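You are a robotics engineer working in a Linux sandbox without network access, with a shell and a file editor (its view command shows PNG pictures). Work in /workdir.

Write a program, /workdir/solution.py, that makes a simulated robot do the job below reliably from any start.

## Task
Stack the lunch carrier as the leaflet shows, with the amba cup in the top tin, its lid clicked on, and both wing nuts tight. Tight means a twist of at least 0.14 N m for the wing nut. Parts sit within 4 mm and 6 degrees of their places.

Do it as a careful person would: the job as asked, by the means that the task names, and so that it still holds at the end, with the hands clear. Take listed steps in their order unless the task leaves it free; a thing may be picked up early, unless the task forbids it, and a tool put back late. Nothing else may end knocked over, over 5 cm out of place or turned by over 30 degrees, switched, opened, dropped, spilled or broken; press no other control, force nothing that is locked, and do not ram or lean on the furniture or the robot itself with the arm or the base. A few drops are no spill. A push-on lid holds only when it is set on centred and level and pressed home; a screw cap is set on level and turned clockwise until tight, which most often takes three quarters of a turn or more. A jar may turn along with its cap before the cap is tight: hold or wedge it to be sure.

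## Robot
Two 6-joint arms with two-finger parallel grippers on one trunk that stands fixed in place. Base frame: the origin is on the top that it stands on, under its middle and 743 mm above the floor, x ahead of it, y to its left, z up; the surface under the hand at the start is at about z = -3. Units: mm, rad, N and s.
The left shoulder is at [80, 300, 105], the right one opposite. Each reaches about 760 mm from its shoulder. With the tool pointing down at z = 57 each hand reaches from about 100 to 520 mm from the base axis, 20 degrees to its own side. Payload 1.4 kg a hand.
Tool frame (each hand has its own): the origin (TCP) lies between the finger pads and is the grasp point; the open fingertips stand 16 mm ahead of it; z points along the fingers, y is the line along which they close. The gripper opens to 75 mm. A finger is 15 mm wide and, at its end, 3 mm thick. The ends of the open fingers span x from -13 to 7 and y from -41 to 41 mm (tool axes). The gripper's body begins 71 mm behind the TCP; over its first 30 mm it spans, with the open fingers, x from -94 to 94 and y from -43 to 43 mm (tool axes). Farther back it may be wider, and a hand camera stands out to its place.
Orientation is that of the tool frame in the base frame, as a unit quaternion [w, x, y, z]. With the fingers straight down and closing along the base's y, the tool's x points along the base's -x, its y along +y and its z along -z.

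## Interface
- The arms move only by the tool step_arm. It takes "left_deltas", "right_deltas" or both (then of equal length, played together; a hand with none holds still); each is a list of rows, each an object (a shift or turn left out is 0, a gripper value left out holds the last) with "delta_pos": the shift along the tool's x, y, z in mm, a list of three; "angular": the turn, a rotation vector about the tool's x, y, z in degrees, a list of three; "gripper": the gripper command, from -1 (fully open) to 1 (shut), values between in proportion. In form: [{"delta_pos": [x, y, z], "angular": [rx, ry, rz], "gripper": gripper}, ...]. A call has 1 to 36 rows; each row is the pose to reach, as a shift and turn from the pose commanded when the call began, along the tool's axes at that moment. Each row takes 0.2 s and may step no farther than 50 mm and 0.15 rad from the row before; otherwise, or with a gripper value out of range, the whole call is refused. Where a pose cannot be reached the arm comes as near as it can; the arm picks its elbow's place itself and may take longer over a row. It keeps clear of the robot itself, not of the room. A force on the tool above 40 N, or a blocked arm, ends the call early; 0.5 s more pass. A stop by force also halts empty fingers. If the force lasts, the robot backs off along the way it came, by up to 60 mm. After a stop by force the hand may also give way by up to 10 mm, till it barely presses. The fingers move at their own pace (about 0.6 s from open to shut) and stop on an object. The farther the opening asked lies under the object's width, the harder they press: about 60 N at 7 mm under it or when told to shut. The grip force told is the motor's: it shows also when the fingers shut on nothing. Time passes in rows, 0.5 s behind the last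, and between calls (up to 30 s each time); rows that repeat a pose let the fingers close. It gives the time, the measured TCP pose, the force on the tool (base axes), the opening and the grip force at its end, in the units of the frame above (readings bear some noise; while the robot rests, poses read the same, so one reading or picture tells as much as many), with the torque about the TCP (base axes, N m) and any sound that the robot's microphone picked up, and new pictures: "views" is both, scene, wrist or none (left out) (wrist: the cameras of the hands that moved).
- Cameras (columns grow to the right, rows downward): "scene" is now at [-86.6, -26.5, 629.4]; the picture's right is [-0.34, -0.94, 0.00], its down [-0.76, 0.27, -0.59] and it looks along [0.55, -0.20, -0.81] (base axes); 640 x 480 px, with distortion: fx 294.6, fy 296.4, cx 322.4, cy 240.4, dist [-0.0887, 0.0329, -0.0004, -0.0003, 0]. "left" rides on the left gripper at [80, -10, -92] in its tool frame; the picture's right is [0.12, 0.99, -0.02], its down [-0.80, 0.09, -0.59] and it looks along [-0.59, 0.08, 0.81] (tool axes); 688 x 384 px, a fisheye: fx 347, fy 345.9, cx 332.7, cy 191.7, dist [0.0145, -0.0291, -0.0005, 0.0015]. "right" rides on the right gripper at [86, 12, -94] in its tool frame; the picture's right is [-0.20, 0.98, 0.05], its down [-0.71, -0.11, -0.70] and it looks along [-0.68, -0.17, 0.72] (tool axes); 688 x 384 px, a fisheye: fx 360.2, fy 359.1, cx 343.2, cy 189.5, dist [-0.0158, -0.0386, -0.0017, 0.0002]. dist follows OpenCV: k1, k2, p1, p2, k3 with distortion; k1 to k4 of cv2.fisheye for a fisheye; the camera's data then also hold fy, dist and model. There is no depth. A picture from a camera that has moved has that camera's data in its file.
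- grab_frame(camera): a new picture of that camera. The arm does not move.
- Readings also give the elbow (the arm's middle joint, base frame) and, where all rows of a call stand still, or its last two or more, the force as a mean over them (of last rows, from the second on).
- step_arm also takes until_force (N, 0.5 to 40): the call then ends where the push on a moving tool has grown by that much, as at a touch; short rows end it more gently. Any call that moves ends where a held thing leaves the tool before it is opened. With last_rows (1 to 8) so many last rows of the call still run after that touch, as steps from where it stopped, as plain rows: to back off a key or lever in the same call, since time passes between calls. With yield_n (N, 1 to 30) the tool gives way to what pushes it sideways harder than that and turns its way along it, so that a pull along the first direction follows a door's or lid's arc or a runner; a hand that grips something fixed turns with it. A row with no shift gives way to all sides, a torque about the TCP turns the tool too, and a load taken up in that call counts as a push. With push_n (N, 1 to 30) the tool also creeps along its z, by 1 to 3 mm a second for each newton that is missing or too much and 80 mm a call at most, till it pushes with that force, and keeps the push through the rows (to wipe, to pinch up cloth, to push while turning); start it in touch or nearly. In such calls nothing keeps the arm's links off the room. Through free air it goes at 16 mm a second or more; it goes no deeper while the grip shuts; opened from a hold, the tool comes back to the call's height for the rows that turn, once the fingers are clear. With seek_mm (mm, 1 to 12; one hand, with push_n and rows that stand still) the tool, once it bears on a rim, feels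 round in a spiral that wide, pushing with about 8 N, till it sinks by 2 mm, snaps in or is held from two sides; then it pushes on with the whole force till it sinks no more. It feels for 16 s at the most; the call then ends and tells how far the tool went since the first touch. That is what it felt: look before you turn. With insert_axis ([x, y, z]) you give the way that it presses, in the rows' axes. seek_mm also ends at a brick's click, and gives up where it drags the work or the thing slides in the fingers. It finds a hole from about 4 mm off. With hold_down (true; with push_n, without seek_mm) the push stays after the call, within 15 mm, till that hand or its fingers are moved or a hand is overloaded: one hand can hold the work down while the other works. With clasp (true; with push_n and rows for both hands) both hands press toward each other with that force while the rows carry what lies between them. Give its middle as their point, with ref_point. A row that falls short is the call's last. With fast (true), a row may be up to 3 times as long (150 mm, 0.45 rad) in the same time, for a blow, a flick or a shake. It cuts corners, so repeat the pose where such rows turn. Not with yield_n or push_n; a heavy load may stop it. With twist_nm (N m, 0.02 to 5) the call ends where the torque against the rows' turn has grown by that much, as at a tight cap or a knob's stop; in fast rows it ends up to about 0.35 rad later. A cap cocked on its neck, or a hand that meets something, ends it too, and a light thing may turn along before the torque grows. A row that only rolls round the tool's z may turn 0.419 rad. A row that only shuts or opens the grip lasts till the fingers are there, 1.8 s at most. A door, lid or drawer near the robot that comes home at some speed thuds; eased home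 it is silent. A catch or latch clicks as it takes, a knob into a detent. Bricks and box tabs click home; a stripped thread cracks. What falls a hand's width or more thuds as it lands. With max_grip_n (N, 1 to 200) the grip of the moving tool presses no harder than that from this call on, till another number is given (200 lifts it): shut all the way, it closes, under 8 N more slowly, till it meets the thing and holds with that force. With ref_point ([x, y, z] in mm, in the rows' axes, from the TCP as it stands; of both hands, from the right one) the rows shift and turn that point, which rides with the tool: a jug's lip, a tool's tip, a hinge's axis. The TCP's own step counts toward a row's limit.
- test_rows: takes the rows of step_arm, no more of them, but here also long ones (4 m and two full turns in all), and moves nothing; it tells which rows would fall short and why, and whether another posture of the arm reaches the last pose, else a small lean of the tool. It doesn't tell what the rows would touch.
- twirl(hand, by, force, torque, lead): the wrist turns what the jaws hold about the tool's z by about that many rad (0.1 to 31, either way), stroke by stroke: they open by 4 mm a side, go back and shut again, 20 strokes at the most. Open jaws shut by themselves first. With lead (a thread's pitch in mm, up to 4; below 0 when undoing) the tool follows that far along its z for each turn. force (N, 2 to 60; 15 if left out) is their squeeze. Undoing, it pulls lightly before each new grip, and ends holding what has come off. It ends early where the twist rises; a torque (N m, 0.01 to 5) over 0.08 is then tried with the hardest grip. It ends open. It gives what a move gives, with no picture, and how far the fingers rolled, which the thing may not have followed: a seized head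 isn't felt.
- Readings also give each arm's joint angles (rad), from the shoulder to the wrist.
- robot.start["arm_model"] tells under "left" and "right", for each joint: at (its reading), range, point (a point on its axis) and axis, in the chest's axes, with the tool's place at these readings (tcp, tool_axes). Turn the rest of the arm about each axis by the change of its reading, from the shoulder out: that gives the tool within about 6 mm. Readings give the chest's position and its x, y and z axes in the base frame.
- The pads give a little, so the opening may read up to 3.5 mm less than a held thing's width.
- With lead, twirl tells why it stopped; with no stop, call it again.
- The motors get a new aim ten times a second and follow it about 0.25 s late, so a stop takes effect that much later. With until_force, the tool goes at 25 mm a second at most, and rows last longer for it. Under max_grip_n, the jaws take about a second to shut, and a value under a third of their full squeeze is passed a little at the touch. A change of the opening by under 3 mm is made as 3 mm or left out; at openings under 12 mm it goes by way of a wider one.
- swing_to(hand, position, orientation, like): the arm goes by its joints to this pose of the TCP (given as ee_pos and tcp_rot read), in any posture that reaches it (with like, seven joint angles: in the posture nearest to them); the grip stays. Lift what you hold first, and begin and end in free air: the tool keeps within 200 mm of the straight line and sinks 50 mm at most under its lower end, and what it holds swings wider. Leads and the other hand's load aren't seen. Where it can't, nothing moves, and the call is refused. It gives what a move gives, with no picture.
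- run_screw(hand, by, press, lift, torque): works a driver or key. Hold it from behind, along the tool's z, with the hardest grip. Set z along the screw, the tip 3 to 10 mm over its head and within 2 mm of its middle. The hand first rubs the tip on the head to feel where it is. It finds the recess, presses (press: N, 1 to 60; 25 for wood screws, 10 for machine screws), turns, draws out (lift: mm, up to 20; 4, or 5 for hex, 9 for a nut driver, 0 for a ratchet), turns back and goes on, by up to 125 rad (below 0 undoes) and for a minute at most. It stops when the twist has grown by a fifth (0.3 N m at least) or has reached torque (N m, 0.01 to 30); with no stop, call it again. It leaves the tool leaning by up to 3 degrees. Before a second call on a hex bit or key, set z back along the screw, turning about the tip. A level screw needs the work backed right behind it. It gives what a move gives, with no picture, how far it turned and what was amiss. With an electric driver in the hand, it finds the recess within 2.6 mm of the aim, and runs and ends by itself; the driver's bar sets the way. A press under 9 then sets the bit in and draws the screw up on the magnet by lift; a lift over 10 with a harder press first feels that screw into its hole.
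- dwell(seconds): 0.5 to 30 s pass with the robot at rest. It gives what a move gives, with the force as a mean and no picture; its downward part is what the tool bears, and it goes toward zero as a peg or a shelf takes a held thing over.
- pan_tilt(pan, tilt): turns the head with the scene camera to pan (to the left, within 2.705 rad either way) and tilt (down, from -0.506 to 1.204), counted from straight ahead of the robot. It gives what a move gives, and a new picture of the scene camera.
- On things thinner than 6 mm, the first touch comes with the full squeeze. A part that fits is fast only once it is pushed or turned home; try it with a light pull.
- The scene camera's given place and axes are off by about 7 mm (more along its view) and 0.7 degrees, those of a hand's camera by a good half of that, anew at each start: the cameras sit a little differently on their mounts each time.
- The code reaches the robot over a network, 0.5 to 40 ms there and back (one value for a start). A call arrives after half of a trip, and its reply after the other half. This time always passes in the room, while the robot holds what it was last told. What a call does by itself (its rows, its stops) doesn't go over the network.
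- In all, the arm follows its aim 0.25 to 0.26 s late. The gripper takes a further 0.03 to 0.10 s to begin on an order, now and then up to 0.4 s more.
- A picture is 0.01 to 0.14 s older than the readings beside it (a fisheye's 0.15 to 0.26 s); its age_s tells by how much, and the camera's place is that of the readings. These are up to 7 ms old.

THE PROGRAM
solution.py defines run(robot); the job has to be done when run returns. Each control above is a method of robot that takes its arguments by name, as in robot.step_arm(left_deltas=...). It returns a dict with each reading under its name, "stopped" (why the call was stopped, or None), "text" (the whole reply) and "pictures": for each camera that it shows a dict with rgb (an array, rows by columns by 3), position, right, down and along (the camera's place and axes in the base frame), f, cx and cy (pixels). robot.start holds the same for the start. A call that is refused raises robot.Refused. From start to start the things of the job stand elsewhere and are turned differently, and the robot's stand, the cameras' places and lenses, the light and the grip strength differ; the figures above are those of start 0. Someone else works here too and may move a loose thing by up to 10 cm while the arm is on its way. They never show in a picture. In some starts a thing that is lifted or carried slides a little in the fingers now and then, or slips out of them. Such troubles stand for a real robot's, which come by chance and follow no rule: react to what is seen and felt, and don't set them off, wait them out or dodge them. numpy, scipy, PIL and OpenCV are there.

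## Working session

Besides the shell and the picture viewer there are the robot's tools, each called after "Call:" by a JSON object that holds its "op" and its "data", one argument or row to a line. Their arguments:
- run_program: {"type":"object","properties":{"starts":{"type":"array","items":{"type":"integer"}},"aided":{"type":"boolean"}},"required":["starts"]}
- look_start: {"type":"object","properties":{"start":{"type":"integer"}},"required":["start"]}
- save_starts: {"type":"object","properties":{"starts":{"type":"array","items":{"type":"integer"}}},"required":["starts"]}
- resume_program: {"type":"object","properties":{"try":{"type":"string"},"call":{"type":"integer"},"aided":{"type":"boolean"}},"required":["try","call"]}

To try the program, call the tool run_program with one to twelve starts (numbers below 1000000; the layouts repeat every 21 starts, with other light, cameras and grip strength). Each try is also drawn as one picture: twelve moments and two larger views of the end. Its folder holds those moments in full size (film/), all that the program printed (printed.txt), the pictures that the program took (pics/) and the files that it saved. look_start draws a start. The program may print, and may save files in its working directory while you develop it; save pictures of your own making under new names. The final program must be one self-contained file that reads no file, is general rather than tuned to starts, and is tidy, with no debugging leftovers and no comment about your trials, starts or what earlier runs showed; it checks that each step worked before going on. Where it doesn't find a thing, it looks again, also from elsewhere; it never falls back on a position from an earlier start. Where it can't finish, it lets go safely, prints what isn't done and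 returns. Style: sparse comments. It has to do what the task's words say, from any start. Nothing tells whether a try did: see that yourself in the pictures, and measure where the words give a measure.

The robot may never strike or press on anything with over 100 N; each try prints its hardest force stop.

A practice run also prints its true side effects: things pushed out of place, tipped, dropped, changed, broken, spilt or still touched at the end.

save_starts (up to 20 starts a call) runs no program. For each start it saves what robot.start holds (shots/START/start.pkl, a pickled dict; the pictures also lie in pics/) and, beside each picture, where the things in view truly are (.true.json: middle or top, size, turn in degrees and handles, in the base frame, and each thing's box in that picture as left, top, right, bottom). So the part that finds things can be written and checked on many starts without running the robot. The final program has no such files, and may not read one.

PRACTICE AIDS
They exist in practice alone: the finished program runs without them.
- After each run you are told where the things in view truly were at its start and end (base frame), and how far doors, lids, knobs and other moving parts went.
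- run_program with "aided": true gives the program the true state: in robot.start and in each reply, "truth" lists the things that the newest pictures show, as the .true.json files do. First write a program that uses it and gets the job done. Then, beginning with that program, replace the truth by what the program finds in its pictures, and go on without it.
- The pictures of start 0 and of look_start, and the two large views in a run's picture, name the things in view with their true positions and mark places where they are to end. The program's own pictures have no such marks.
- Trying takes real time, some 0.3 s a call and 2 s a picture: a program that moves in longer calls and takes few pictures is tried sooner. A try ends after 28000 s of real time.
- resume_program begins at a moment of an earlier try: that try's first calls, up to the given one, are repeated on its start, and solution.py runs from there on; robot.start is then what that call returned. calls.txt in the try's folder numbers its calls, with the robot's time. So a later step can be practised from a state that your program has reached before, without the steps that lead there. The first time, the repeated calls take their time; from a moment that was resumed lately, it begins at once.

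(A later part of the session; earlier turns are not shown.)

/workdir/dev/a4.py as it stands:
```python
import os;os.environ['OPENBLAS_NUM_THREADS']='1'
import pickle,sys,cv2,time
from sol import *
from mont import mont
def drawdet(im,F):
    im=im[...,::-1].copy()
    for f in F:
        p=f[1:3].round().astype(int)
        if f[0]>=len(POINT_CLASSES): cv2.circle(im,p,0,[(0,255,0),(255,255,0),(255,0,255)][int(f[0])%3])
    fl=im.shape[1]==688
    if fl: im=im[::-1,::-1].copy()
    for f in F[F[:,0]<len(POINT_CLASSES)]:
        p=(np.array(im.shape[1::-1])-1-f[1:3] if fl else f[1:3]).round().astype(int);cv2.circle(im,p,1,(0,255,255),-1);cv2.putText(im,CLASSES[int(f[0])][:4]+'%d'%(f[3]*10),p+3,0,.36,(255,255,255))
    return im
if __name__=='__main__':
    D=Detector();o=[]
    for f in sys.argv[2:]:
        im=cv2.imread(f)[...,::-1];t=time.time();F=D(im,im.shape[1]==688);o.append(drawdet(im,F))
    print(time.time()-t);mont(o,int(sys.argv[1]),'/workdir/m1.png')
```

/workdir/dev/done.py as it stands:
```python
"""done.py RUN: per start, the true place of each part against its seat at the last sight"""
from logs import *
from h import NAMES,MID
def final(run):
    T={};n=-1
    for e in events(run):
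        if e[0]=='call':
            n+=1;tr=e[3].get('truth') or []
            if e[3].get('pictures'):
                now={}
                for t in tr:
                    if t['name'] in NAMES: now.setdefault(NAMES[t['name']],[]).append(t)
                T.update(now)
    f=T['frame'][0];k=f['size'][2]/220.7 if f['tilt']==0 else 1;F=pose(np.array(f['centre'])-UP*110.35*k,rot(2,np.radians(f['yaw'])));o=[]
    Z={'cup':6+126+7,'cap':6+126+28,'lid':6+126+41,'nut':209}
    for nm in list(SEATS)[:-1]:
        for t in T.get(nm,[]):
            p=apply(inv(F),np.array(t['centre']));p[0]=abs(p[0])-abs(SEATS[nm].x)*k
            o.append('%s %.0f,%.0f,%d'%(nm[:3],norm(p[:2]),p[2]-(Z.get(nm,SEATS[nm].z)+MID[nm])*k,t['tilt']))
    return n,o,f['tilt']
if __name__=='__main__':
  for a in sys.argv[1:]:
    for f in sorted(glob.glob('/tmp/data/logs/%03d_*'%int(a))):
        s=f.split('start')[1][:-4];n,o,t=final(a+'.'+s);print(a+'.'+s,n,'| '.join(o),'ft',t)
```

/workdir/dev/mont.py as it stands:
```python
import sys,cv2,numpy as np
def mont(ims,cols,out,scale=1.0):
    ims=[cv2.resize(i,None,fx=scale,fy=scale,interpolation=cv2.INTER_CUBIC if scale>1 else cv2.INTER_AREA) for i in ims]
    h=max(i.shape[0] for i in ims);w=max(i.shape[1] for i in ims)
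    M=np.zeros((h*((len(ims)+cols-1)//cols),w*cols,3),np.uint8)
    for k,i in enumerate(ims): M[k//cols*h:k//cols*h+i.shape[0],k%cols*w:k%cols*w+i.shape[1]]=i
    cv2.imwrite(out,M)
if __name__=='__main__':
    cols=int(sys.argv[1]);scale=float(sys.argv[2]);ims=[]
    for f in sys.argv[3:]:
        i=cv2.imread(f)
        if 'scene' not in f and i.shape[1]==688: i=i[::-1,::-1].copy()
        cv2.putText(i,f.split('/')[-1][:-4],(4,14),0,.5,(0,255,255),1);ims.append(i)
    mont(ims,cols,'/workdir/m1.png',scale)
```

Call:
{"op": "run_program", "data": {
  "starts": [43,44,46,48,50,51,53,54,55,57],
  "aided": true
}}

```text
start 43: the program ran to its end; ended at 2165 s after 1830 calls; force stops 0; side effects: none; picture: runs/030_start43/film.png
truly, at the start (base frame, mm): carrier frame middle [230.0, -228.0, 99.0], turned -165.0 degrees; red stew tin middle [410.0, -407.0, 16.0], turned -77.0 degrees; green dolma tin middle [440.0, 159.0, 16.0], turned 100.0 degrees; blue rice tin middle [49.0, -480.0, 16.0], turned -28.0 degrees; cream salad tin middle [400.0, -140.0, 16.0], turned -89.0 degrees; amba cup middle [277.0, -595.0, 7.0], turned -152.0 degrees; steel carrier lid middle [166.0, 159.0, 9.0], turned -73.0 degrees; carrier handle middle [155.0, -21.0, 19.0], turned 158.0 degrees; yellow cup lid middle [444.0, -263.0, -1.0], turned 157.0 degrees; wing nut middle [262.0, -498.0, 1.0], turned -154.0 degrees; wing nut middle [312.0, -692.0, 1.0], turned -94.0 degrees; lunch carrier leaflet middle [610.0, -185.0, 123.0], turned -98.0 degrees; peg block middle [443.0, -631.0, 5.0], turned -105.0 degrees
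truly, at the end (base frame, mm): carrier frame middle [314.0, 20.0, 99.0], turned -86.0 degrees; red stew tin middle [314.0, 20.0, 22.0], turned 95.0 degrees; green dolma tin middle [314.0, 20.0, 62.0], turned 94.0 degrees; blue rice tin middle [314.0, 20.0, 102.0], turned 95.0 degrees; cream salad tin middle [314.0, 21.0, 142.0], turned -85.0 degrees; steel carrier lid middle [313.0, 22.0, 172.0], turned -42.0 degrees; carrier handle middle [314.0, 21.0, 211.0], turned 94.0 degrees; wing nut middle [319.0, -44.0, 202.0], turned 55.0 degrees; wing nut middle [309.0, 85.0, 202.0], turned 0.0 degrees; peg block middle [443.0, -631.0, 5.0], turned -105.0 degrees
fr44 re122 gr223 bl304 cr375 cu418 ca479 li555! ha609! nu763! nu1197 se1281 se1824 calls 1830 cpu 172 real 4638

start 44: the program ran to its end; ended at 2178 s after 1838 calls; force stops 0; side effects: none; picture: runs/030_start44/film.png
truly, at the start (base frame, mm): carrier frame middle [363.0, 53.0, 94.0], turned 138.0 degrees; red stew tin middle [666.0, 464.0, 13.0], turned -147.0 degrees; green dolma tin middle [371.0, 286.0, 13.0], turned 178.0 degrees; blue rice tin middle [353.0, -160.0, 13.0], turned -134.0 degrees; cream salad tin middle [543.0, 234.0, 13.0], turned -139.0 degrees; amba cup middle [263.0, 115.0, 4.0], turned -59.0 degrees; steel carrier lid middle [233.0, -93.0, 6.0], turned -77.0 degrees; carrier handle middle [411.0, 455.0, 16.0], turned -135.0 degrees; yellow cup lid middle [192.0, 51.0, -4.0], turned 117.0 degrees; wing nut middle [48.0, -71.0, -2.0], turned 77.0 degrees; wing nut middle [196.0, -190.0, -2.0], turned -59.0 degrees; peg block middle [281.0, -349.0, 2.0], turned -127.0 degrees; lunch carrier leaflet middle [579.0, -110.0, 127.0], turned -121.0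 degrees
truly, at the end (base frame, mm): carrier frame middle [370.0, 34.0, 94.0], turned -85.0 degrees; red stew tin middle [370.0, 34.0, 19.0], turned 96.0 degrees; green dolma tin middle [369.0, 34.0, 58.0], turned 96.0 degrees; blue rice tin middle [370.0, 34.0, 96.0], turned -84.0 degrees; cream salad tin middle [370.0, 34.0, 135.0], turned 96.0 degrees; steel carrier lid middle [370.0, 32.0, 165.0], turned -143.0 degrees; carrier handle middle [369.0, 34.0, 202.0], turned -85.0 degrees; wing nut middle [364.0, 97.0, 193.0], turned 79.0 degrees; wing nut middle [375.0, -28.0, 193.0], turned 176.0 degrees; peg block middle [281.0, -349.0, 2.0], turned -127.0 degrees
fr47 re143 gr208 bl264 cr346 cu392 ca456 li510 ha586 nu660 nu1048 se1444!!! se1832 calls 1838 cpu 199 real 4540

start 46: the program ran to its end; ended at 1894 s after 1474 calls; force stops 0; side effects: none; picture: runs/030_start46/film.png
truly, at the start (base frame, mm): carrier frame middle [243.0, 218.0, 98.0], turned -26.0 degrees; red stew tin middle [672.0, 532.0, 14.0], turned -119.0 degrees; green dolma tin middle [520.0, 343.0, 14.0], turned 128.0 degrees; blue rice tin middle [170.0, -13.0, 14.0], turned -148.0 degrees; cream salad tin middle [413.0, -9.0, 14.0], turned -107.0 degrees; amba cup middle [87.0, -165.0, 5.0], turned -62.0 degrees; steel carrier lid middle [401.0, 709.0, 6.0], turned 1.0 degrees; carrier handle middle [337.0, 514.0, 16.0], turned 99.0 degrees; yellow cup lid middle [284.0, -120.0, -4.0], turned -102.0 degrees; wing nut middle [334.0, -278.0, -2.0], turned 161.0 degrees; wing nut middle [255.0, -240.0, -2.0], turned 175.0 degrees; peg block middle [449.0, -218.0, 13.0], turned -151.0 degrees; lunch carrier leaflet middle [668.0, 152.0, 131.0],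 turned -108.0 degrees
truly, at the end (base frame, mm): carrier frame middle [294.0, 68.0, 98.0], turned -84.0 degrees; red stew tin middle [294.0, 68.0, 20.0], turned -83.0 degrees; green dolma tin middle [295.0, 69.0, 60.0], turned 96.0 degrees; blue rice tin middle [294.0, 67.0, 100.0], turned -83.0 degrees; cream salad tin middle [294.0, 68.0, 141.0], turned -83.0 degrees; steel carrier lid middle [295.0, 69.0, 171.0], turned -113.0 degrees; carrier handle middle [294.0, 68.0, 210.0], turned 96.0 degrees; wing nut middle [288.0, 133.0, 201.0], turned 28.0 degrees; wing nut middle [301.0, 3.0, 201.0], turned 37.0 degrees; myrtle sprig middle [134.0, -801.0, 101.0], turned -104.0 degrees; red candle middle [-12.0, -767.0, 47.0], turned -104.0 degrees; myrtle sprig middle [113.0, -884.0, 101.0], turned -104.0 degrees
fr46 re207!!!! gr275 bl336 cr390 cu430 ca481 li522 ha566 nu605 nu1023 se1065 se1468 calls 1474 cpu 153 real 4049

start 48: the program ran to its end; ended at 2304 s after 1714 calls; force stops 0; side effects: none; picture: runs/030_start48/film.png
truly, at the start (base frame, mm): carrier frame middle [284.0, 301.0, 94.0], turned 162.0 degrees; red stew tin middle [419.0, 96.0, 12.0], turned -89.0 degrees; green dolma tin middle [183.0, 516.0, 12.0], turned -126.0 degrees; blue rice tin middle [421.0, 759.0, 12.0], turned -166.0 degrees; cream salad tin middle [408.0, 503.0, 12.0], turned -103.0 degrees; amba cup middle [101.0, -155.0, 3.0], turned 60.0 degrees; steel carrier lid middle [169.0, 713.0, 5.0], turned 174.0 degrees; carrier handle middle [145.0, 65.0, 14.0], turned 166.0 degrees; yellow cup lid middle [289.0, -226.0, -5.0], turned -63.0 degrees; wing nut middle [356.0, -45.0, -3.0], turned -118.0 degrees; wing nut middle [422.0,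 -182.0, -3.0], turned 79.0 degrees; lunch carrier leaflet middle [630.0, 357.0, 120.0], turned -88.0 degrees; peg block middle [474.0, -73.0, 11.0], turned -63.0 degrees
truly, at the end (base frame, mm): carrier frame middle [293.0, 20.0, 94.0], turned 87.0 degrees; red stew tin middle [293.0, 20.0, 18.0], turned -92.0 degrees; green dolma tin middle [293.0, 20.0, 57.0], turned 88.0 degrees; blue rice tin middle [293.0, 20.0, 97.0], turned 88.0 degrees; cream salad tin middle [292.0, 20.0, 136.0], turned 88.0 degrees; steel carrier lid middle [293.0, 19.0, 166.0], turned -64.0 degrees; carrier handle middle [293.0, 20.0, 204.0], turned 88.0 degrees; wing nut middle [296.0, 84.0, 195.0], turned 73.0 degrees; wing nut middle [290.0, -43.0, 195.0], turned 113.0 degrees; myrtle sprig middle [321.0, -746.0, 98.0], turned -91.0 degrees; red candle middle [171.0, -742.0, 48.0], turned -91.0 degrees; myrtle sprig middle [319.0, -830.0, 98.0], turned -91.0 degrees; red candle middle [170.0, -799.0, 48.0], turned -91.0 degrees; candle block middle [319.0, -830.0, 16.0], turned -91.0 degrees; candle block middle [169.0, -828.0, 6.0], turned -91.0 degrees; yellow candle middle [169.0, -856.0, 48.0], turned -91.0 degrees
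fr42 re106 gr187 bl358!!!!! cr415 cu470! ca540 li582 ha649 nu738! nu1195 se1247 se1708 calls 1714 cpu 174 real 4750

start 50: the program ran to its end; ended at 2340 s after 1900 calls; force stops 0; side effects: tiffin handle is still touched; picture: runs/030_start50/film.png
truly, at the start (base frame, mm): carrier frame middle [299.0, 106.0, 104.0], turned 175.0 degrees; red stew tin middle [536.0, 420.0, 17.0], turned -177.0 degrees; green dolma tin middle [321.0, 482.0, 17.0], turned 10.0 degrees; blue rice tin middle [211.0, -155.0, 17.0], turned -29.0 degrees; cream salad tin middle [413.0, 240.0, 17.0], turned -78.0 degrees; amba cup middle [95.0, 139.0, 8.0], turned -54.0 degrees; steel carrier lid middle [240.0, 290.0, 9.0], turned -140.0 degrees; carrier handle middle [207.0, -457.0, 20.0], turned -118.0 degrees; yellow cup lid middle [584.0, -271.0, -1.0], turned -20.0 degrees; wing nut middle [594.0, -274.0, 10.0], turned -80.0 degrees; wing nut middle [324.0, -255.0, 1.0], turned -158.0 degrees; peg block middle [355.0, -363.0, 16.0], turned -109.0 degrees; lunch carrier leaflet middle [610.0, 55.0, 134.0], turned -93.0 degrees
truly, at the end (base frame, mm): carrier frame middle [319.0, 27.0, 104.0], turned 108.0 degrees; red stew tin middle [319.0, 28.0, 23.0], turned 108.0 degrees; green dolma tin middle [320.0, 27.0, 65.0], turned -72.0 degrees; blue rice tin middle [320.0, 27.0, 106.0], turned -73.0 degrees; cream salad tin middle [320.0, 28.0, 148.0], turned -72.0 degrees; steel carrier lid middle [320.0, 28.0, 179.0], turned -109.0 degrees; carrier handle middle [324.0, 24.0, 243.0], turned -73.0 degrees; wing nut middle [414.0, -209.0, 1.0], turned -118.0 degrees; wing nut middle [324.0, -255.0, 1.0], turned -158.0 degrees; lunch carrier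 leaflet middle [610.0, 55.0, 134.0], turned -93.0 degrees
fr42 re147! gr378!! bl933!! cr989 cu1036 ca1680!!!!!!!!!!!!!!!!!!!!!!!!!!!!!!!!!!!!!! li1723   File "/workdir/dev/sol.py", line 1557, in align
  File "/workdir/dev/sol.py", line 965, in look
  File "/workdir/dev/h.py", line 28, in f
SystemError: call limit
calls 1901 cpu 287 real 2680

start 51: the program ran to its end; ended at 1146 s after 1013 calls; force stops 0; side effects: none; picture: runs/030_start51/film.png
truly, at the start (base frame, mm): carrier frame middle [353.0, -223.0, 101.0], turned 172.0 degrees; red stew tin middle [413.0, -51.0, 17.0], turned -95.0 degrees; green dolma tin middle [139.0, -121.0, 17.0], turned 3.0 degrees; blue rice tin middle [190.0, 79.0, 17.0], turned 176.0 degrees; cream salad tin middle [396.0, -399.0, 17.0], turned -75.0 degrees; amba cup middle [308.0, -502.0, 8.0], turned 100.0 degrees; steel carrier lid middle [204.0, -374.0, 10.0], turned -128.0 degrees; carrier handle middle [537.0, 180.0, 20.0], turned 79.0 degrees; yellow cup lid middle [181.0, -592.0, 0.0], turned -2.0 degrees; wing nut middle [216.0, -598.0, 2.0], turned -1.0 degrees; wing nut middle [471.0, -541.0, 2.0], turned 15.0 degrees; peg block middle [344.0, -626.0, 6.0], turned -109.0 degrees
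truly, at the end (base frame, mm): carrier frame middle [335.0, 50.0, 101.0], turned -76.0 degrees; red stew tin middle [336.0, 51.0, 23.0], turned -76.0 degrees; green dolma tin middle [337.0, 50.0, 63.0], turned 104.0 degrees; blue rice tin middle [336.0, 50.0, 104.0], turned -77.0 degrees; cream salad tin middle [335.0, 51.0, 144.0], turned -76.0 degrees; steel carrier lid middle [335.0, 53.0, 175.0], turned 9.0 degrees; carrier handle middle [336.0, 51.0, 213.0], turned 105.0 degrees; wing nut middle [213.0, -598.0, 2.0], turned 0.0 degrees; wing nut middle [469.0, -559.0, 2.0], turned -13.0 degrees; peg block middle [344.0, -626.0, 6.0], turned -109.0 degrees; lunch carrier leaflet middle [615.0, -279.0, 132.0], turned -94.0 degrees
fr42 re129 gr343! bl558!! cr609 cu661 ca712 li776 ha856!   File "/workdir/dev/sol.py", line 1414, in stage
  File "/workdir/dev/h.py", line 56, in g
  File "/workdir/dev/sol.py", line 1391, in drag
sol.Lost: the nut is out of reach
calls 1013 cpu 167 real 1508

start 53: the program ran to its end; ended at 2237 s after 1900 calls; force stops 0; side effects: tiffin rice is still touched; picture: runs/030_start53/film.png
truly, at the start (base frame, mm): carrier frame middle [349.0, -30.0, 98.0], turned 86.0 degrees; red stew tin middle [382.0, -327.0, 13.0], turned -72.0 degrees; green dolma tin middle [122.0, 139.0, 13.0], turned 2.0 degrees; blue rice tin middle [473.0, 108.0, 13.0], turned -86.0 degrees; cream salad tin middle [300.0, 454.0, 13.0], turned -62.0 degrees; amba cup middle [203.0, -335.0, 4.0], turned -98.0 degrees; steel carrier lid middle [481.0, -141.0, 6.0], turned -111.0 degrees; carrier handle middle [312.0, 280.0, 16.0], turned 20.0 degrees; yellow cup lid middle [451.0, -547.0, -4.0], turned -27.0 degrees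; wing nut middle [322.0, -182.0, -2.0], turned 63.0 degrees; wing nut middle [269.0, -429.0, -2.0], turned 46.0 degrees; peg block middle [559.0, -332.0, 2.0], turned -40.0 degrees; lunch carrier leaflet middle [668.0, -17.0, 115.0], turned -77.0 degrees
truly, at the end (base frame, mm): carrier frame middle [351.0, -31.0, 98.0], turned 89.0 degrees; red stew tin middle [351.0, -32.0, 19.0], turned 90.0 degrees; green dolma tin middle [351.0, -31.0, 60.0], turned 89.0 degrees; blue rice tin middle [351.0, -32.0, 100.0], turned -91.0 degrees; cream salad tin middle [351.0, -32.0, 141.0], turned -91.0 degrees; steel carrier lid middle [350.0, -33.0, 172.0], turned 171.0 degrees; carrier handle middle [351.0, -31.0, 211.0], turned 90.0 degrees; wing nut middle [349.0, -97.0, 202.0], turned -14.0 degrees; wing nut middle [352.0, 34.0, 202.0], turned -10.0 degrees; lunch carrier leaflet middle [668.0, -17.0, 115.0], turned -77.0 degrees
fr15 re86 gr292! bl535! cr755! cu799 ca863 li901 ha951 nu987 nu1346 se1443!   File "/workdir/dev/sol.py", line 1255, in close_in
  File "/workdir/dev/sol.py", line 965, in look
  File "/workdir/dev/h.py", line 28, in f
SystemError: call limit
calls 1901 cpu 205 real 4815

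start 54: the program ran to its end; ended at 1715 s after 1392 calls; force stops 0; side effects: none; picture: runs/030_start54/film.png
truly, at the start (base frame, mm): carrier frame middle [346.0, 189.0, 94.0], turned 6.0 degrees; red stew tin middle [401.0, -82.0, 13.0], turned -92.0 degrees; green dolma tin middle [361.0, 562.0, 13.0], turned 163.0 degrees; blue rice tin middle [195.0, -9.0, 13.0], turned -176.0 degrees; cream salad tin middle [489.0, 332.0, 13.0], turned -108.0 degrees; amba cup middle [215.0, -211.0, 4.0], turned -74.0 degrees; steel carrier lid middle [192.0, 389.0, 6.0], turned -87.0 degrees; carrier handle middle [577.0, 555.0, 15.0], turned 18.0 degrees; yellow cup lid middle [568.0, -276.0, -4.0], turned 16.0 degrees; wing nut middle [433.0, -341.0, -2.0], turned -18.0 degrees; wing nut middle [325.0, -302.0, -2.0], turned 134.0 degrees; peg block middle [466.0, -220.0, 2.0], turned -76.0 degrees; lunch carrier leaflet middle [620.0, -24.0, 115.0], turned -94.0 degrees
truly, at the end (base frame, mm): carrier frame middle [313.0, 55.0, 94.0], turned -81.0 degrees; red stew tin middle [313.0, 54.0, 19.0], turned -80.0 degrees; green dolma tin middle [312.0, 54.0, 58.0], turned 100.0 degrees; blue rice tin middle [313.0, 54.0, 97.0], turned -80.0 degrees; cream salad tin middle [312.0, 54.0, 136.0], turned 99.0 degrees; steel carrier lid middle [312.0, 53.0, 165.0], turned -88.0 degrees; carrier handle middle [312.0, 54.0, 203.0], turned -80.0 degrees; wing nut middle [322.0, -8.0, 194.0], turned -130.0 degrees; wing nut middle [303.0, 117.0, 194.0], turned -172.0 degrees; myrtle sprig middle [236.0, -885.0, 93.0], turned -98.0 degrees; peg block middle [466.0, -220.0, 2.0], turned -76.0 degrees
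fr42 re107 gr177 bl264 cr329 cu370 ca437 li476 ha520 nu566 nu943 se992! se1386 calls 1392 cpu 123 real 3719

start 55: the program ran to its end; ended at 1774 s after 1509 calls; force stops 0; side effects: none; picture: runs/030_start55/film.png
truly, at the start (base frame, mm): carrier frame middle [320.0, 50.0, 101.0], turned 157.0 degrees; red stew tin middle [364.0, -203.0, 16.0], turned -93.0 degrees; green dolma tin middle [587.0, 304.0, 16.0], turned -174.0 degrees; blue rice tin middle [234.0, -188.0, 16.0], turned -92.0 degrees; cream salad tin middle [335.0, 232.0, 16.0], turned -5.0 degrees; amba cup middle [250.0, -418.0, 7.0], turned 146.0 degrees; steel carrier lid middle [103.0, 137.0, 8.0], turned 170.0 degrees; carrier handle middle [391.0, 372.0, 19.0], turned -80.0 degrees; yellow cup lid middle [149.0, -127.0, -2.0], turned 71.0 degrees; wing nut middle [458.0, -106.0, 0.0], turned -178.0 degrees; wing nut middle [382.0, -95.0, 0.0], turned 134.0 degrees; peg block middle [364.0, -447.0, 4.0], turned -118.0 degrees; lunch carrier leaflet middle [610.0, -91.0, 123.0], turned -104.0 degrees
truly, at the end (base frame, mm): carrier frame middle [314.0, 16.0, 101.0], turned 92.0 degrees; red stew tin middle [313.0, 16.0, 22.0], turned -87.0 degrees; green dolma tin middle [314.0, 15.0, 63.0], turned 93.0 degrees; blue rice tin middle [314.0, 15.0, 104.0], turned -87.0 degrees; cream salad tin middle [314.0, 15.0, 144.0], turned -87.0 degrees; steel carrier lid middle [316.0, 17.0, 176.0], turned 115.0 degrees; carrier handle middle [314.0, 16.0, 215.0], turned -87.0 degrees; wing nut middle [317.0, -50.0, 206.0], turned -128.0 degrees; wing nut middle [311.0, 82.0, 206.0], turned -139.0 degrees; peg block middle [364.0, -447.0, 4.0], turned -118.0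 degrees
fr42 re107 gr172 bl292 cr345 cu399 ca460 li506 ha661 nu703 nu1082 se1130 se1503 calls 1509 cpu 144 real 4019

start 57: the program ran to its end; ended at 2082 s after 1663 calls; force stops 0; side effects: tiffin rice is still touched; picture: runs/030_start57/film.png
truly, at the start (base frame, mm): carrier frame middle [449.0, -158.0, 101.0], turned 10.0 degrees; red stew tin middle [213.0, -80.0, 15.0], turned -25.0 degrees; green dolma tin middle [258.0, 201.0, 15.0], turned 78.0 degrees; blue rice tin middle [227.0, -492.0, 15.0], turned -120.0 degrees; cream salad tin middle [458.0, 62.0, 15.0], turned 97.0 degrees; amba cup middle [240.0, -244.0, 5.0], turned -151.0 degrees; steel carrier lid middle [468.0, 263.0, 7.0], turned 148.0 degrees; carrier handle middle [484.0, -387.0, 17.0], turned -93.0 degrees; yellow cup lid middle [379.0, -561.0, -3.0], turned -28.0 degrees; wing nut middle [521.0, -246.0, -2.0], turned -11.0 degrees; wing nut middle [483.0, -608.0, -2.0], turned -131.0 degrees; peg block middle [566.0, -525.0, 14.0], turned -91.0 degrees; lunch carrier leaflet middle [647.0, -53.0, 126.0], turned -86.0 degrees
truly, at the end (base frame, mm): carrier frame middle [340.0, -8.0, 101.0], turned 90.0 degrees; red stew tin middle [340.0, -9.0, 21.0], turned -91.0 degrees; green dolma tin middle [339.0, -9.0, 62.0], turned -91.0 degrees; blue rice tin middle [341.0, -8.0, 104.0], turned -90.0 degrees; cream salad tin middle [340.0, -8.0, 145.0], turned 89.0 degrees; steel carrier lid middle [340.0, -9.0, 177.0], turned 127.0 degrees; carrier handle middle [340.0, -8.0, 217.0], turned -91.0 degrees; wing nut middle [339.0, -76.0, 207.0], turned 50.0 degrees; wing nut middle [152.0, 156.0, 1.0], turned 144.0 degrees; lunch carrier leaflet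 middle [647.0, -53.0, 126.0], turned -86.0 degrees
fr42 re120 gr204! bl425! cr515 cu553 ca656! li693 ha764 nu813 nu1300 se1367   File "/workdir/dev/sol.py", line 1775, in tighten
  File "/workdir/dev/h.py", line 56, in g
  File "/workdir/dev/sol.py", line 1751, in stroke
sol.Trouble: no room to turn the second nut
calls 1663 cpu 203 real 4051
```

```bash
cd /workdir/dev; tail -2 ../train_d.log; cat label.py | cut -c1-260; cat troubles.sh; cat tr.sh brief.sh st.sh
```

```text
0.33 step 9669 heat 0.610 curve 0.350 pt 2.07 cv 0.90
0.38 step 11038 heat 0.606 curve 0.344 pt 2.07 cv 0.90
"""label.py RUN... -> /tmp/data/real"""
from snap import *
from replay import Cache
import geo
def statics(Z):
    o={}
    for s in Z:
        for t in s['truth'] or []:
            if t['name'] in('peg block','lunch carrier leaflet'): o[NAMES[t['name']]]=t
        s['static']=dict(o)
def make(sh,found):
    s=refit(sh,found);cam=sh['cam'];lens=s.lens[cam];lens.fish=lens.fisheye;lens.f=lens.focal;C=s.camera(cam);TH=[];names=[]
    for n in s.parent:
        if n!='block': TH.append(geo.Thing(n,geo.build(n.split()[-1]),s.pose(n),s.scale))
    for h in SIDE:
        q=read_joints(h,sh['reply']);TH+=[geo.Thing(h,geo.hand_model(s.gap[h],MOUNT[h],h==cam),s.pose(h)),geo.Thing('arm',geo.arm_model(h,q),np.eye(4))]
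    for n,t in sh['static'].items():
        T=pose(t['centre'],rot(2,np.radians(t['yaw'])));a,b,c=np.array(t['size'])/2
        if n=='block': TH.append(geo.Thing(n,([geo.box((-a,-b,-c),(a,b,c),'x')],[('block',[k*.8*a,0,0],[[k*x*a,0,0] for x in(.95,.76,.58)],24) for k in(1,-1)],[]),T))
        else: TH.append(geo.Thing(n,([geo.Hull([[x,y+d,z] for x in(-a,a) for y,z in((0,0),(1.18*c,2*c)) for d in(0,3)],'x')],[],[('board',np.linspace([-a,-.3,.5],[a,-.3,.5],100),3)]),T@pose((0,-b,-c))))
    owner,label,place,outline=s.model();pix,jac,zoom,ahead=s.project(cam,owner,place,s.x);sig=np.sqrt(((jac@s.cov)*jac).sum((1,2)))
    K,Cv=geo.labels(TH,lens,C,tuple(lens.size[::-1]));ins=ahead&(pix>0).all(1)&(pix<lens.size).all(1)
    q={n:np.median(sig[ins&(owner==n)]/np.maximum(zoom[ins&(owner==n)],1)) for n in set(owner[ins].tolist())}
    sure={n:q[n]<1.3 and(n in s.listed or s.seen.get(n,0)>1 or n==cam) for n in q}
    for k in K:
        if CLASSES[int(k[0])]=='block':
            if cam!='scene' and s.score<3: k[3]=.25
            continue
        m=np.nonzero((label==k[0])&(outline<0))[0];i=m[norm(pix[m]-k[1:3]).argmin()]
        if k[3]>.1 and not(sure.get(owner[i]) and sig[i]<2*max(zoom[i],1)): k[3]=.25;k[4]=max(k[4],3*sig[i]+8)
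    for c in range(5):
        m=Cv[:,0]==c;j=np.nonzero((label==21+c)&ahead)[0]
        if m.any() and len(j):
            ok=np.array([sure.get(o,False) for o in owner[j[cKDTree(pix[j]).query(Cv[m,1:3])[1]]]]);Cv[m,3]*=ok|(np.arange(m.sum())%2==0)
    if cam!='scene': m=Cv[:,0]==5;Cv[m,3]*=np.arange(m.sum())%2
    s.q=q;s.sure=sure;vis=[n for n in q if n in PARTS and n!='block']
    listed=[NAMES[t['name']] for t in sh['truth'] if NAMES.get(t['name']) in PARTS and t['name']!='peg block']
    s.good=max([t['tilt'] for t in sh['truth'] if t['name']=='carrier frame']+[0])<15 and len(listed)<=len(s.listed-{'block'}) and (s.score>1.5 or not vis) and 'board' in sh['static']
    return K,Cv,s
def prepare(run):
    global MOUNT
    Z=shots(run);statics(Z);r=next(events(run))[3];MOUNT={h:inv(fk(h,read_joints(h,r)))@camera_pose(r['pictures'][h]) for h in SIDE};return Z,Cache(run)
def draw(im,K,Cv,z=1):
    im=cv2.resize((255*(im/255)**.75).astype(np.uint8),None,fx=z,fy=z,interpolation=cv2.INTER_CUBIC);P=lambda u:(((u+.5)*z-.5)*16).astype(int)
    for c in Cv[Cv[:,3]>0][::2]: cv2.circle(im,P(c[1:3]),6,(0,255,0),-1,cv2.LINE_AA,4)
    for k in K[K[:,3]>.1]: cv2.circle(im,P(k[1:3]),28,(255,0,0) if k[3]>.35 else (0,0,255),1,cv2.LINE_AA,4)
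    return im
if __name__=='__main__':
  for run in sys.argv[1:]:
    Z,D=prepare(run);last={};n=bad=0;tag=os.path.basename(path(run))[:-4].replace('_start','.')
    for f in glob.glob('/tmp/data/real/%s_*'%tag): os.remove(f)
    for sh in Z:
        cam=sh['cam'];V=inv(sh['camera']);key=np.concatenate([apply(V@sh['poses'].get(k,np.eye(4)),np.eye(3)*(12 if k in NUTS else 40)).ravel() for k in PARTS])
        old=last.setdefault(cam,[])
        if old and np.abs(np.array(old)-key).max(1).min()<(60 if cam=='scene' else 9): continue
        try: K,Cv,s=make(sh,D.get(sh['n'],cam,sh['pic']))
        except Exception as e: bad+=1;continue
        if not s.good: bad+=1;continue
        old.append(key);f='/tmp/data/real/%s_%d'%(tag,sh['n']);np.save(f+'.npy',dec(sh['pic'])['rgb']);pickle.dump((K,Cv),open(f+'.lab','wb'));n+=1
    D.save();print(run,len(Z),'kept',n,'bad',bad,flush=True)
#!/bin/bash
for d in /workdir/runs/$(printf %03d $1)_start*; do echo -n "${d##*start}: "; grep -a TROUBLE $d/trace.txt | sed -E 's/^ *([0-9]+) +[0-9.]+ \.*TROUBLE/\1/; s/stopped in row [0-9]+ \([a-z ]+\): //; s/; the commanded.*//; s/ the / /g; s/lies? otherwise than expected/moved/' | cut -c1-50 | head -${2:-8} | tr '\n' ';'; echo; done
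#!/bin/bash
# tr.sh run[.start] [from call] [to call]
d=$(ls -d /workdir/runs/* | tail -1); r=${1%%.*}; s=${1#*.}; [ "$s" = "$1" ] && s='*'; [ -n "$1" ] && [ "$1" != - ] && d=$(ls -d {/workdir/runs,/tmp/data/fake}/$(printf %03d $r)_start$s 2>/dev/null | head -1)
awk -v a=${2:-0} -v b=${3:-99999} '$1>=a && $1<=b' $d/trace.txt | sed -E 's/^ *([0-9]+) +[0-9.]+ /\1/; s/\[ +/[/g; s/([0-9]\.?) +/\1 /g; s/([0-9])\. /\1 /g; s/\.\]/]/g' | cut -c1-${W:-170}
#!/bin/bash
W=${W:-110} /workdir/dev/tr.sh "$@" | grep -av "every row is\|reaches\|let_go\|persist\|locate\|slide\|nudge\|gaze\|\.see \|sweep\|best_turn\|-> [TAf]\|free_places\|CHECKP\|close_in\|withdraw\|face \|\.jaws\|/-\?137 rest" | sed -E 's/^([0-9]+) ?\.*/\1 /; s/ A\([0-9, ]*\)//g; s/ fn//; s/ \{\}//' | tr '\n' ';'; echo
#!/bin/bash
# st.sh run from to : compact trace with errors
W=400 /workdir/dev/tr.sh "$@" | grep -av "every row is\|reaches\|let_go\|persist\|-> True\|-> fn\|CHECKP" | sed -E 's/(see [a-z]+).*\|/\1/; s/ \[[0-9. ]* 0 0 0 ?\]$//; s/^([0-9]+)\.*/\1 /; s/ learn=True//; s/(nudge [a-z]+ \[[^]]*\]).*/\1/; s/ left/ L/; s/ right/ R/' | cut -c1-${W:-90} | tr '\n' ';'; echo
```

```bash
cd /workdir/dev; python3 done.py 030 2>&1 | cut -c1-220; for s in 43 44 46 48 50 51 53 54 55 57; do echo -n "$s: "; grep TROUBLE ../runs/030_start$s/trace.txt | sed 's/ *\([0-9]*\) .*TROUBLE/\1/' | head -12 | tr '\n' ';' | cut -c1-700; echo; done
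```

```text
030.43 1830 red 0,0,0| gre 0,0,0| blu 0,0,0| cre 1,1,0| cup 4,-0,0| cap 4,-1,0| lid 2,-1,0| han 1,-0,0| nut 1,0,0| nut 2,0,0 ft 0
030.44 1838 red 0,0,0| gre 1,0,0| blu 0,-0,0| cre 0,-0,0| cup 1,0,0| cap 1,-1,0| lid 2,-1,0| han 1,-1,0| nut 1,-1,0| nut 1,-1,0 ft 0
030.46 1474 red 0,0,0| gre 1,-0,0| blu 1,-1,0| cre 0,0,0| cup 3,-0,0| cap 3,-1,0| lid 1,-2,0| han 0,-1,0| nut 1,-1,0| nut 1,-1,0 ft 0
030.48 1714 red 0,0,0| gre 0,-0,0| blu 0,1,0| cre 1,0,0| cup 2,0,0| cap 2,-1,0| lid 1,-1,0| han 0,-1,0| nut 1,-0,0| nut 0,-0,0 ft 0
030.50 1900 red 1,-1,0| gre 1,-0,0| blu 1,-1,0| cre 1,-0,0| cup 3,-1,0| cap 3,-2,0| lid 1,-2,0| han 13,18,1| nut 188,-210,90| nut 220,-210,90 ft 0
030.51 1013 red 1,0,0| gre 2,-0,0| blu 1,0,0| cre 1,0,0| cup 1,-0,0| cap 1,-1,0| lid 3,-1,0| han 1,-1,0| nut 559,-203,90 ft 0
030.53 1900 red 1,-0,0| gre 0,-0,0| blu 1,-1,0| cre 1,-0,0| cup 4,-1,0| cap 4,-1,0| lid 2,-1,0| han 0,-1,0| nut 2,-0,0| nut 0,-0,0 ft 0
030.54 1392 red 1,1,0| gre 1,1,0| blu 1,1,0| cre 1,1,0| cup 0,-0,0| cap 0,-0,0| lid 2,-1,0| han 1,-1,0| nut 2,-0,0| nut 1,-0,0 ft 0
030.55 1509 red 1,0,0| gre 1,0,0| blu 1,0,0| cre 1,-0,0| cup 7,-0,0| cap 7,-1,0| lid 2,-1,0| han 0,-1,0| nut 1,-0,0| nut 1,-0,0 ft 0
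030.57 1663 red 1,0,0| gre 1,-0,0| blu 1,0,0| cre 0,-0,0| cup 9,0,0| cap 9,-1,0| lid 1,-1,0| han 0,-1,0| nut 2,-1,0| nut 212,-207,0 ft 0
43: 499 stopped in row 5 (right hand): the held thing left the tool; the commanded pose is now the measured one;560 the right arm fell short;710 the nut does not go on;

44: 1057 the second nut lies otherwise than expected;1236 out of reach;1360 the second nut does not go on;

46: 57 things lie otherwise than expected;81 the fingers missed the red;105 the fingers missed the red;199 the red does not sit in its place;

48: 209 no place to look from;223 no place to look from;247 the blue is nowhere to be seen;275 no place to look from;287 no place to look from;424 the left arm fell short;683 the nut lies otherwise than expected;

50: 59 stopped in row 6 (left hand): the held thing left the tool; the commanded pose is now the measured one;152 the green lies otherwise than expected;268 the green does not go on;683 the blue does not go on;842 the blue does not sit in its place;1042 the second nut is not to be seen;1052 the second nut is out of reach;1061 the second nut is out of reach;1073 the second nut is not to be seen;1083 the second nut is out of reach;1092 the second nut is out of reach;1101 the second nut is out of reach;

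51: 250 the green does not go on;461 the blue does not go on;481 the blue is not to be seen;794 stopped in row 5 (left hand): the held thing left the tool; the commanded pose is now the measured one;863 the nut lies otherwise than expected;887 the fingers missed the nut;911 the fingers missed the nut;935 the fingers missed the nut;959 the fingers missed the nut;983 the fingers missed the nut;1007 the fingers missed the nut;1013 the nut is out of reach;

53: 207 the green does not go on;407 the blue does not go on;669 the cream does not go on;1368 stopped in row 6 (right hand): the held thing left the tool; the commanded pose is now the measured one;

54: 948 the second nut lies otherwise than expected;

55: 
57: 125 the green is not to be seen;337 the blue does not go on;559 the second nut lies otherwise than expected;1401 the fingers missed the second nut;1452 the fingers missed the second nut;1502 the fingers missed the second nut;1540 the left arm fell short;1567 out of reach;1599 the left arm fell short;1639 no room to turn the second nut;1663 no room to turn the second nut;
```

```bash
cd /workdir/dev; (nohup python3 label.py 030.43 030.44 030.46 030.48 030.50 030.51 030.53 030.54 030.55 030.57 > /tmp/data/label30.log 2>&1 &); W=100 ./st.sh 030.53 112 135; cat view.py | head -30 | cut -c1-200
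```

```text
"""view.py RUN COLS MODE(m model,d detections,- none; z = zoom on centre) calls..."""
from logs import *
from mont import mont
from a4 import drawdet
Z=shots(sys.argv[1]);mode=sys.argv[3];D=Detector();o=[]
want=[]
for a in sys.argv[4:]:
    if ':' in a: a=[int(x) for x in a.split(':')];want+=[s for s in Z if a[0]<=s['n']<=a[1]][::a[2] if len(a)>2 else 1]
    else: want+=[min(Z,key=lambda s:abs(s['n']-int(a)))]
for s in want:
    p=dec(s['pic']);im=p['rgb'].copy();L=Lens(p);fl=s['cam']!='scene';V=inv(s['camera']);z=2 if 'z' in mode else 1
    im=drawdet(im,D(im,fl) if 'd' in mode else np.zeros((0,5)));im=cv2.resize(im,None,fx=z,fy=z,interpolation=cv2.INTER_CUBIC)
    im=(255*(im/255)**.75).astype(np.uint8)
    def px(P):
        u=L.pixel(P);return (((L.size-1-u if fl else u)+.5)*z-.5)
    if 'm' in mode:
        for n,T in s['poses'].items():
            if n in SIDE: g=s['reply'][n+'_finger_gap'];M=np.array([(1,k*(g/2+1.3),15.5) for k in(1,-1)]);lines=[]
            else: M=np.array([q for _,q in PARTS[n].marks])*s['scale'];lines=PARTS[n].lines
            P=apply(V@T,M)
            for u in px(P[L.shows(P)]): cv2.circle(im,(u*16).astype(int),32,(0,0,255),1,cv2.LINE_AA,4)
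            for _,l in lines:
                P=apply(V@T,l[::2]*s['scale'])
                for u in px(P[L.shows(P)]): cv2.circle(im,(u*16).astype(int),6,(0,255,0),-1,cv2.LINE_AA,4)
    if z>1:
        H,W=p['rgb'].shape[:2];c=np.array([W,H]);foc=os.environ.get('F');foc=foc or next((n for n,q in s['parent'].items() if q in SIDE),s['cam'] if fl else None)
        if foc in s['poses']: c=px(apply(V@s['poses'][foc],[0,0,10.]))
        x,y=np.clip(c-[W/2,H/2],0,[W,H]).astype(int);im=im[y:y+H,x:x+W]
        if 'c' in mode: im=im[:,(W-344)//2:(W+344)//2]
    im=np.ascontiguousarray(im);cv2.putText(im,'%d %s'%(s['n'],s['cam']),(4,16),0,.55,(0,255,255));o.append(im)awk: fatal: cannot open file `/trace.txt' for reading: No such file or directory
```

```bash
cd /workdir/dev; W=130 ./tr.sh 30.53 105 150 | cut -c1-150
```

```text
106....see scene frame:3.6 red:3.9 green:1.3 blue:4.0 cream:4.6 cup:1.3 cap:0.2 lid:1.1 handl:3.5 nut:2.6 secon:1.5 block:1.0 | fr
107....see right frame:2.6 red:1.3 green:2.4 blue:3.1 cream:3.1 lid:2.2 handl:2.2 | frame[-3.9 -1.6 -1.1 0.6] green[-3.2 0 -0.6 -0
107....watch right [[346 -93.7 202.8] [344.7 34.9 202.8]] A(4, 4, 4) (0.15,0.55)
107.....go_and_see left [[346 -93.7 202.8] [344.7 34.9 202.8]] 150 (0.15,0.55) [136 50.3 -52.1] A(5, 6)
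107......travel left T[283 126 299]/94 75
109....see right frame:2.6 red:1.3 green:2.5 blue:3.0 cream:3.1 lid:2.2 handl:2.2 | frame[-3.7 -2.1 -1 0.4] green[-1.6 -0.4 -0.8 1
110....see left frame:1.7 green:1.6 cup:1.3 lid:1.0 secon:2.3 block:0.5 | frame[-4.1 -1.7 -0.9 -0.8] green[-2.7 -0.5 -0.7 1.8]
110....slide right T[306 3 231]/-135 mm=6 learn=True
111... -> fn
111...align green right fn 0.8
112....see right frame:2.3 red:1.5 green:2.5 blue:2.8 cream:2.9 lid:2.2 handl:2.3 | frame[-4.1 -1.8 -0.7 -0.6] green[-2.6 -0.6 -1 
113....see left frame:1.6 green:2.3 cup:1.2 lid:1.0 secon:2.3 block:0.6 | frame[-4.2 -1.7 -0.6 -0.7] green[-3.3 -0.6 -0.8 2.6]
113....nudge right [-1.7 -0.2 -4.1 0 0 -0 ] [346.7 -29.6 211.5] [0.5 0.5 1.5 0 0 0 ]
115....see right frame:2.0 red:1.7 green:2.6 blue:2.2 cream:2.7 lid:2.3 handl:2.4 | frame[-4.3 -1.9 -0.6 -0.7] green[-2.1 -1.4 -0.
116....see left frame:1.4 green:1.9 cup:1.3 lid:1.0 secon:2.3 block:0.5 | frame[-4.4 -1.8 -0.5 -0.7] green[-2.6 -1.4 -0.6 2.2]
116...slide right T[305 3 216]/-134 mm=3
117...entered green right fn
118....see right frame:2.0 red:2.0 green:2.5 blue:2.2 cream:2.8 lid:2.2 handl:2.5 | frame[-4.7 -2 -0.5 -0.6] green[-2.9 -1.3 -1.4 
119....see left frame:0.8 green:2.3 cup:1.3 lid:1.0 secon:2.5 block:0.4 | frame[-4.4 -1.9 -0.4 -0.7] green[-3.3 -1.4 -1.1 2.1]
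119... -> False
119...feel_round green right T[345 -30 168]/-90
120...entered green right fn
121....see right frame:2.0 red:1.9 green:2.5 blue:2.2 cream:2.8 lid:2.3 handl:2.3 | frame[-4.6 -1.7 -0.4 0.3] green[-3.2 -0.8 -1 2
122....see left frame:0.9 green:2.8 cup:1.3 lid:0.9 secon:2.4 block:0.4 | frame[-4.5 -1.7 -0.3 0.3] green[-3.3 -0.8 -0.9 1.5]
122... -> False
122...slide right T[305 3 229]/-134 mm=5
123...align green right fn 0.8
124....see right frame:2.5 red:1.8 green:2.5 blue:2.1 cream:2.8 lid:2.4 handl:2.4 | frame[-4.5 -1.8 -0.2 0.4] green[-2.8 -1 -0.8 2
125....see left frame:1.6 green:2.0 cup:1.3 lid:1.0 secon:2.4 block:0.5 | frame[-4.7 -1.8 -0.2 0.2] green[-2.9 -1 -0.8 2.2]
125....nudge right [2.2 2.1 -3.6 -0 -0 0 ] [342.1 -32 211.4] [0.5 0.5 1.5 0 0 0 ]
127....see right frame:2.0 red:1.6 green:2.6 blue:2.2 cream:2.6 lid:2.2 handl:2.6 | frame[-4.7 -1.9 -0.1 0.2] green[-3.3 -1.6 -1.3
128....see left frame:1.2 green:1.4 cup:1.3 lid:1.0 secon:2.4 block:0.5 | frame[-4.8 -1.9 -0.1 0.2] green[-3.4 -1.6 -1.2 1.7]
128....nudge right [0.6 0.5 -0.2 0 0 -0 ] [343.6 -30.6 208.1] [0.5 0.5 1.5 0 0 0 ]
130....see right frame:2.3 red:1.7 green:2.6 blue:2.6 cream:2.9 lid:2.2 handl:2.1 | frame[-4.9 -2 -0 0.2] green[-3.2 -1.3 -0.5 2.4
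131....see left frame:1.1 green:1.9 cup:1.3 lid:1.0 secon:2.5 block:0.5 | frame[-4.9 -2 0 0.2] green[-3.3 -1.3 -0.4 2.3]
131...slide right T[304 2 217]/-134 mm=3
132...entered green right fn
133....see right frame:2.0 red:1.8 green:2.5 blue:2.0 cream:3.0 lid:2.2 handl:2.4 | frame[-5.2 -2 0 0.2] green[-2.7 -0.4 -1.2 2.3]
134....see left frame:1.0 green:2.3 cup:1.3 lid:0.9 secon:2.5 block:0.4 | frame[-5.1 -2 0 0.2] green[-3.2 -0.5 -1 1.9]
134... -> False
134...feel_round green right T[344 -30 169]/-90
135...entered green right fn
136....see right frame:2.0 red:1.7 green:2.5 blue:2.1 cream:2.9 lid:2.3 handl:2.3 | frame[-4.9 -1.7 0 0.2] green[-3.4 -1 -1 2.6]
137....see left frame:1.0 green:2.6 cup:1.3 lid:0.9 secon:2.5 block:0.2 | frame[-5.1 -1.7 0.1 0.1] green[-3.6 -1 -0.9 2.3]
137... -> False
137...slide right T[304 3 230]/-135 mm=5
138...align green right fn 0.8
139....see right frame:2.4 red:1.9 green:2.5 blue:2.3 cream:2.7 lid:2.3 handl:2.2 | frame[-5.1 -1.8 0.2 0.1] green[-2.7 -0.3 -0.7 
140....see left frame:1.7 green:2.0 cup:1.3 lid:1.0 secon:2.5 block:0.5 | frame[-5.2 -1.7 0.2 -0.1] green[-2.9 -0.3 -0.6 1.7]
140....nudge right [2.6 2.2 -3.4 -0 -0 0 ] [341.1 -32.4 211.6] [0.5 0.5 1.5 0 0 0 ]
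142....see right frame:2.5 red:1.8 green:2.6 blue:2.4 cream:2.8 lid:2.3 handl:2.1 | frame[-5.3 -1.9 0.3 -0.1] green[-3.2 -1.2 -1 2
143....see left frame:1.6 green:1.8 cup:1.3 lid:1.0 secon:2.6 block:0.5 | frame[-5.4 -1.9 0.3 -0.1] green[-3.4 -1.3 -0.9 2 ]
143....nudge right [0.9 0.9 -3 -0 -0 -0 ] [342.6 -31.3 211.4] [0.5 0.5 1.5 0 0 0 ]
145....see right frame:2.5 red:1.7 green:2.5 blue:2.6 cream:3.0 lid:2.3 handl:2.2 | frame[-5.4 -1.9 0.4 -0.1] green[-3.3 -1.3 -1 2
146....see left frame:1.6 green:1.8 cup:1.3 lid:0.9 secon:2.6 block:0.6 | frame[-5.5 -1.9 0.4 -0.1] green[-3.4 -1.4 -0.9 2 ]
146....nudge right [0.8 1 -2.9 -0 -0 -0 ] [342.6 -31.4 211.3] [0.5 0.5 1.5 0 0 0 ]
148....see right frame:2.0 red:1.8 green:2.5 blue:2.0 cream:2.9 lid:2.2 handl:2.2 | frame[-5.6 -2 0.5 -0.1] green[-3.5 -1.5 -0.2 2
149....see left frame:1.2 green:2.2 cup:1.3 lid:1.0 secon:2.6 block:0.5 | frame[-5.6 -2 0.5 -0.2] green[-3.7 -1.5 -0.1 2.1]
149...slide right T[304 2 217]/-135 mm=3
150...entered green right fn
```

```bash
cd /workdir/dev; python3 view.py 030.53 2 md 115 116 148 149
```

```text
(no output)
```

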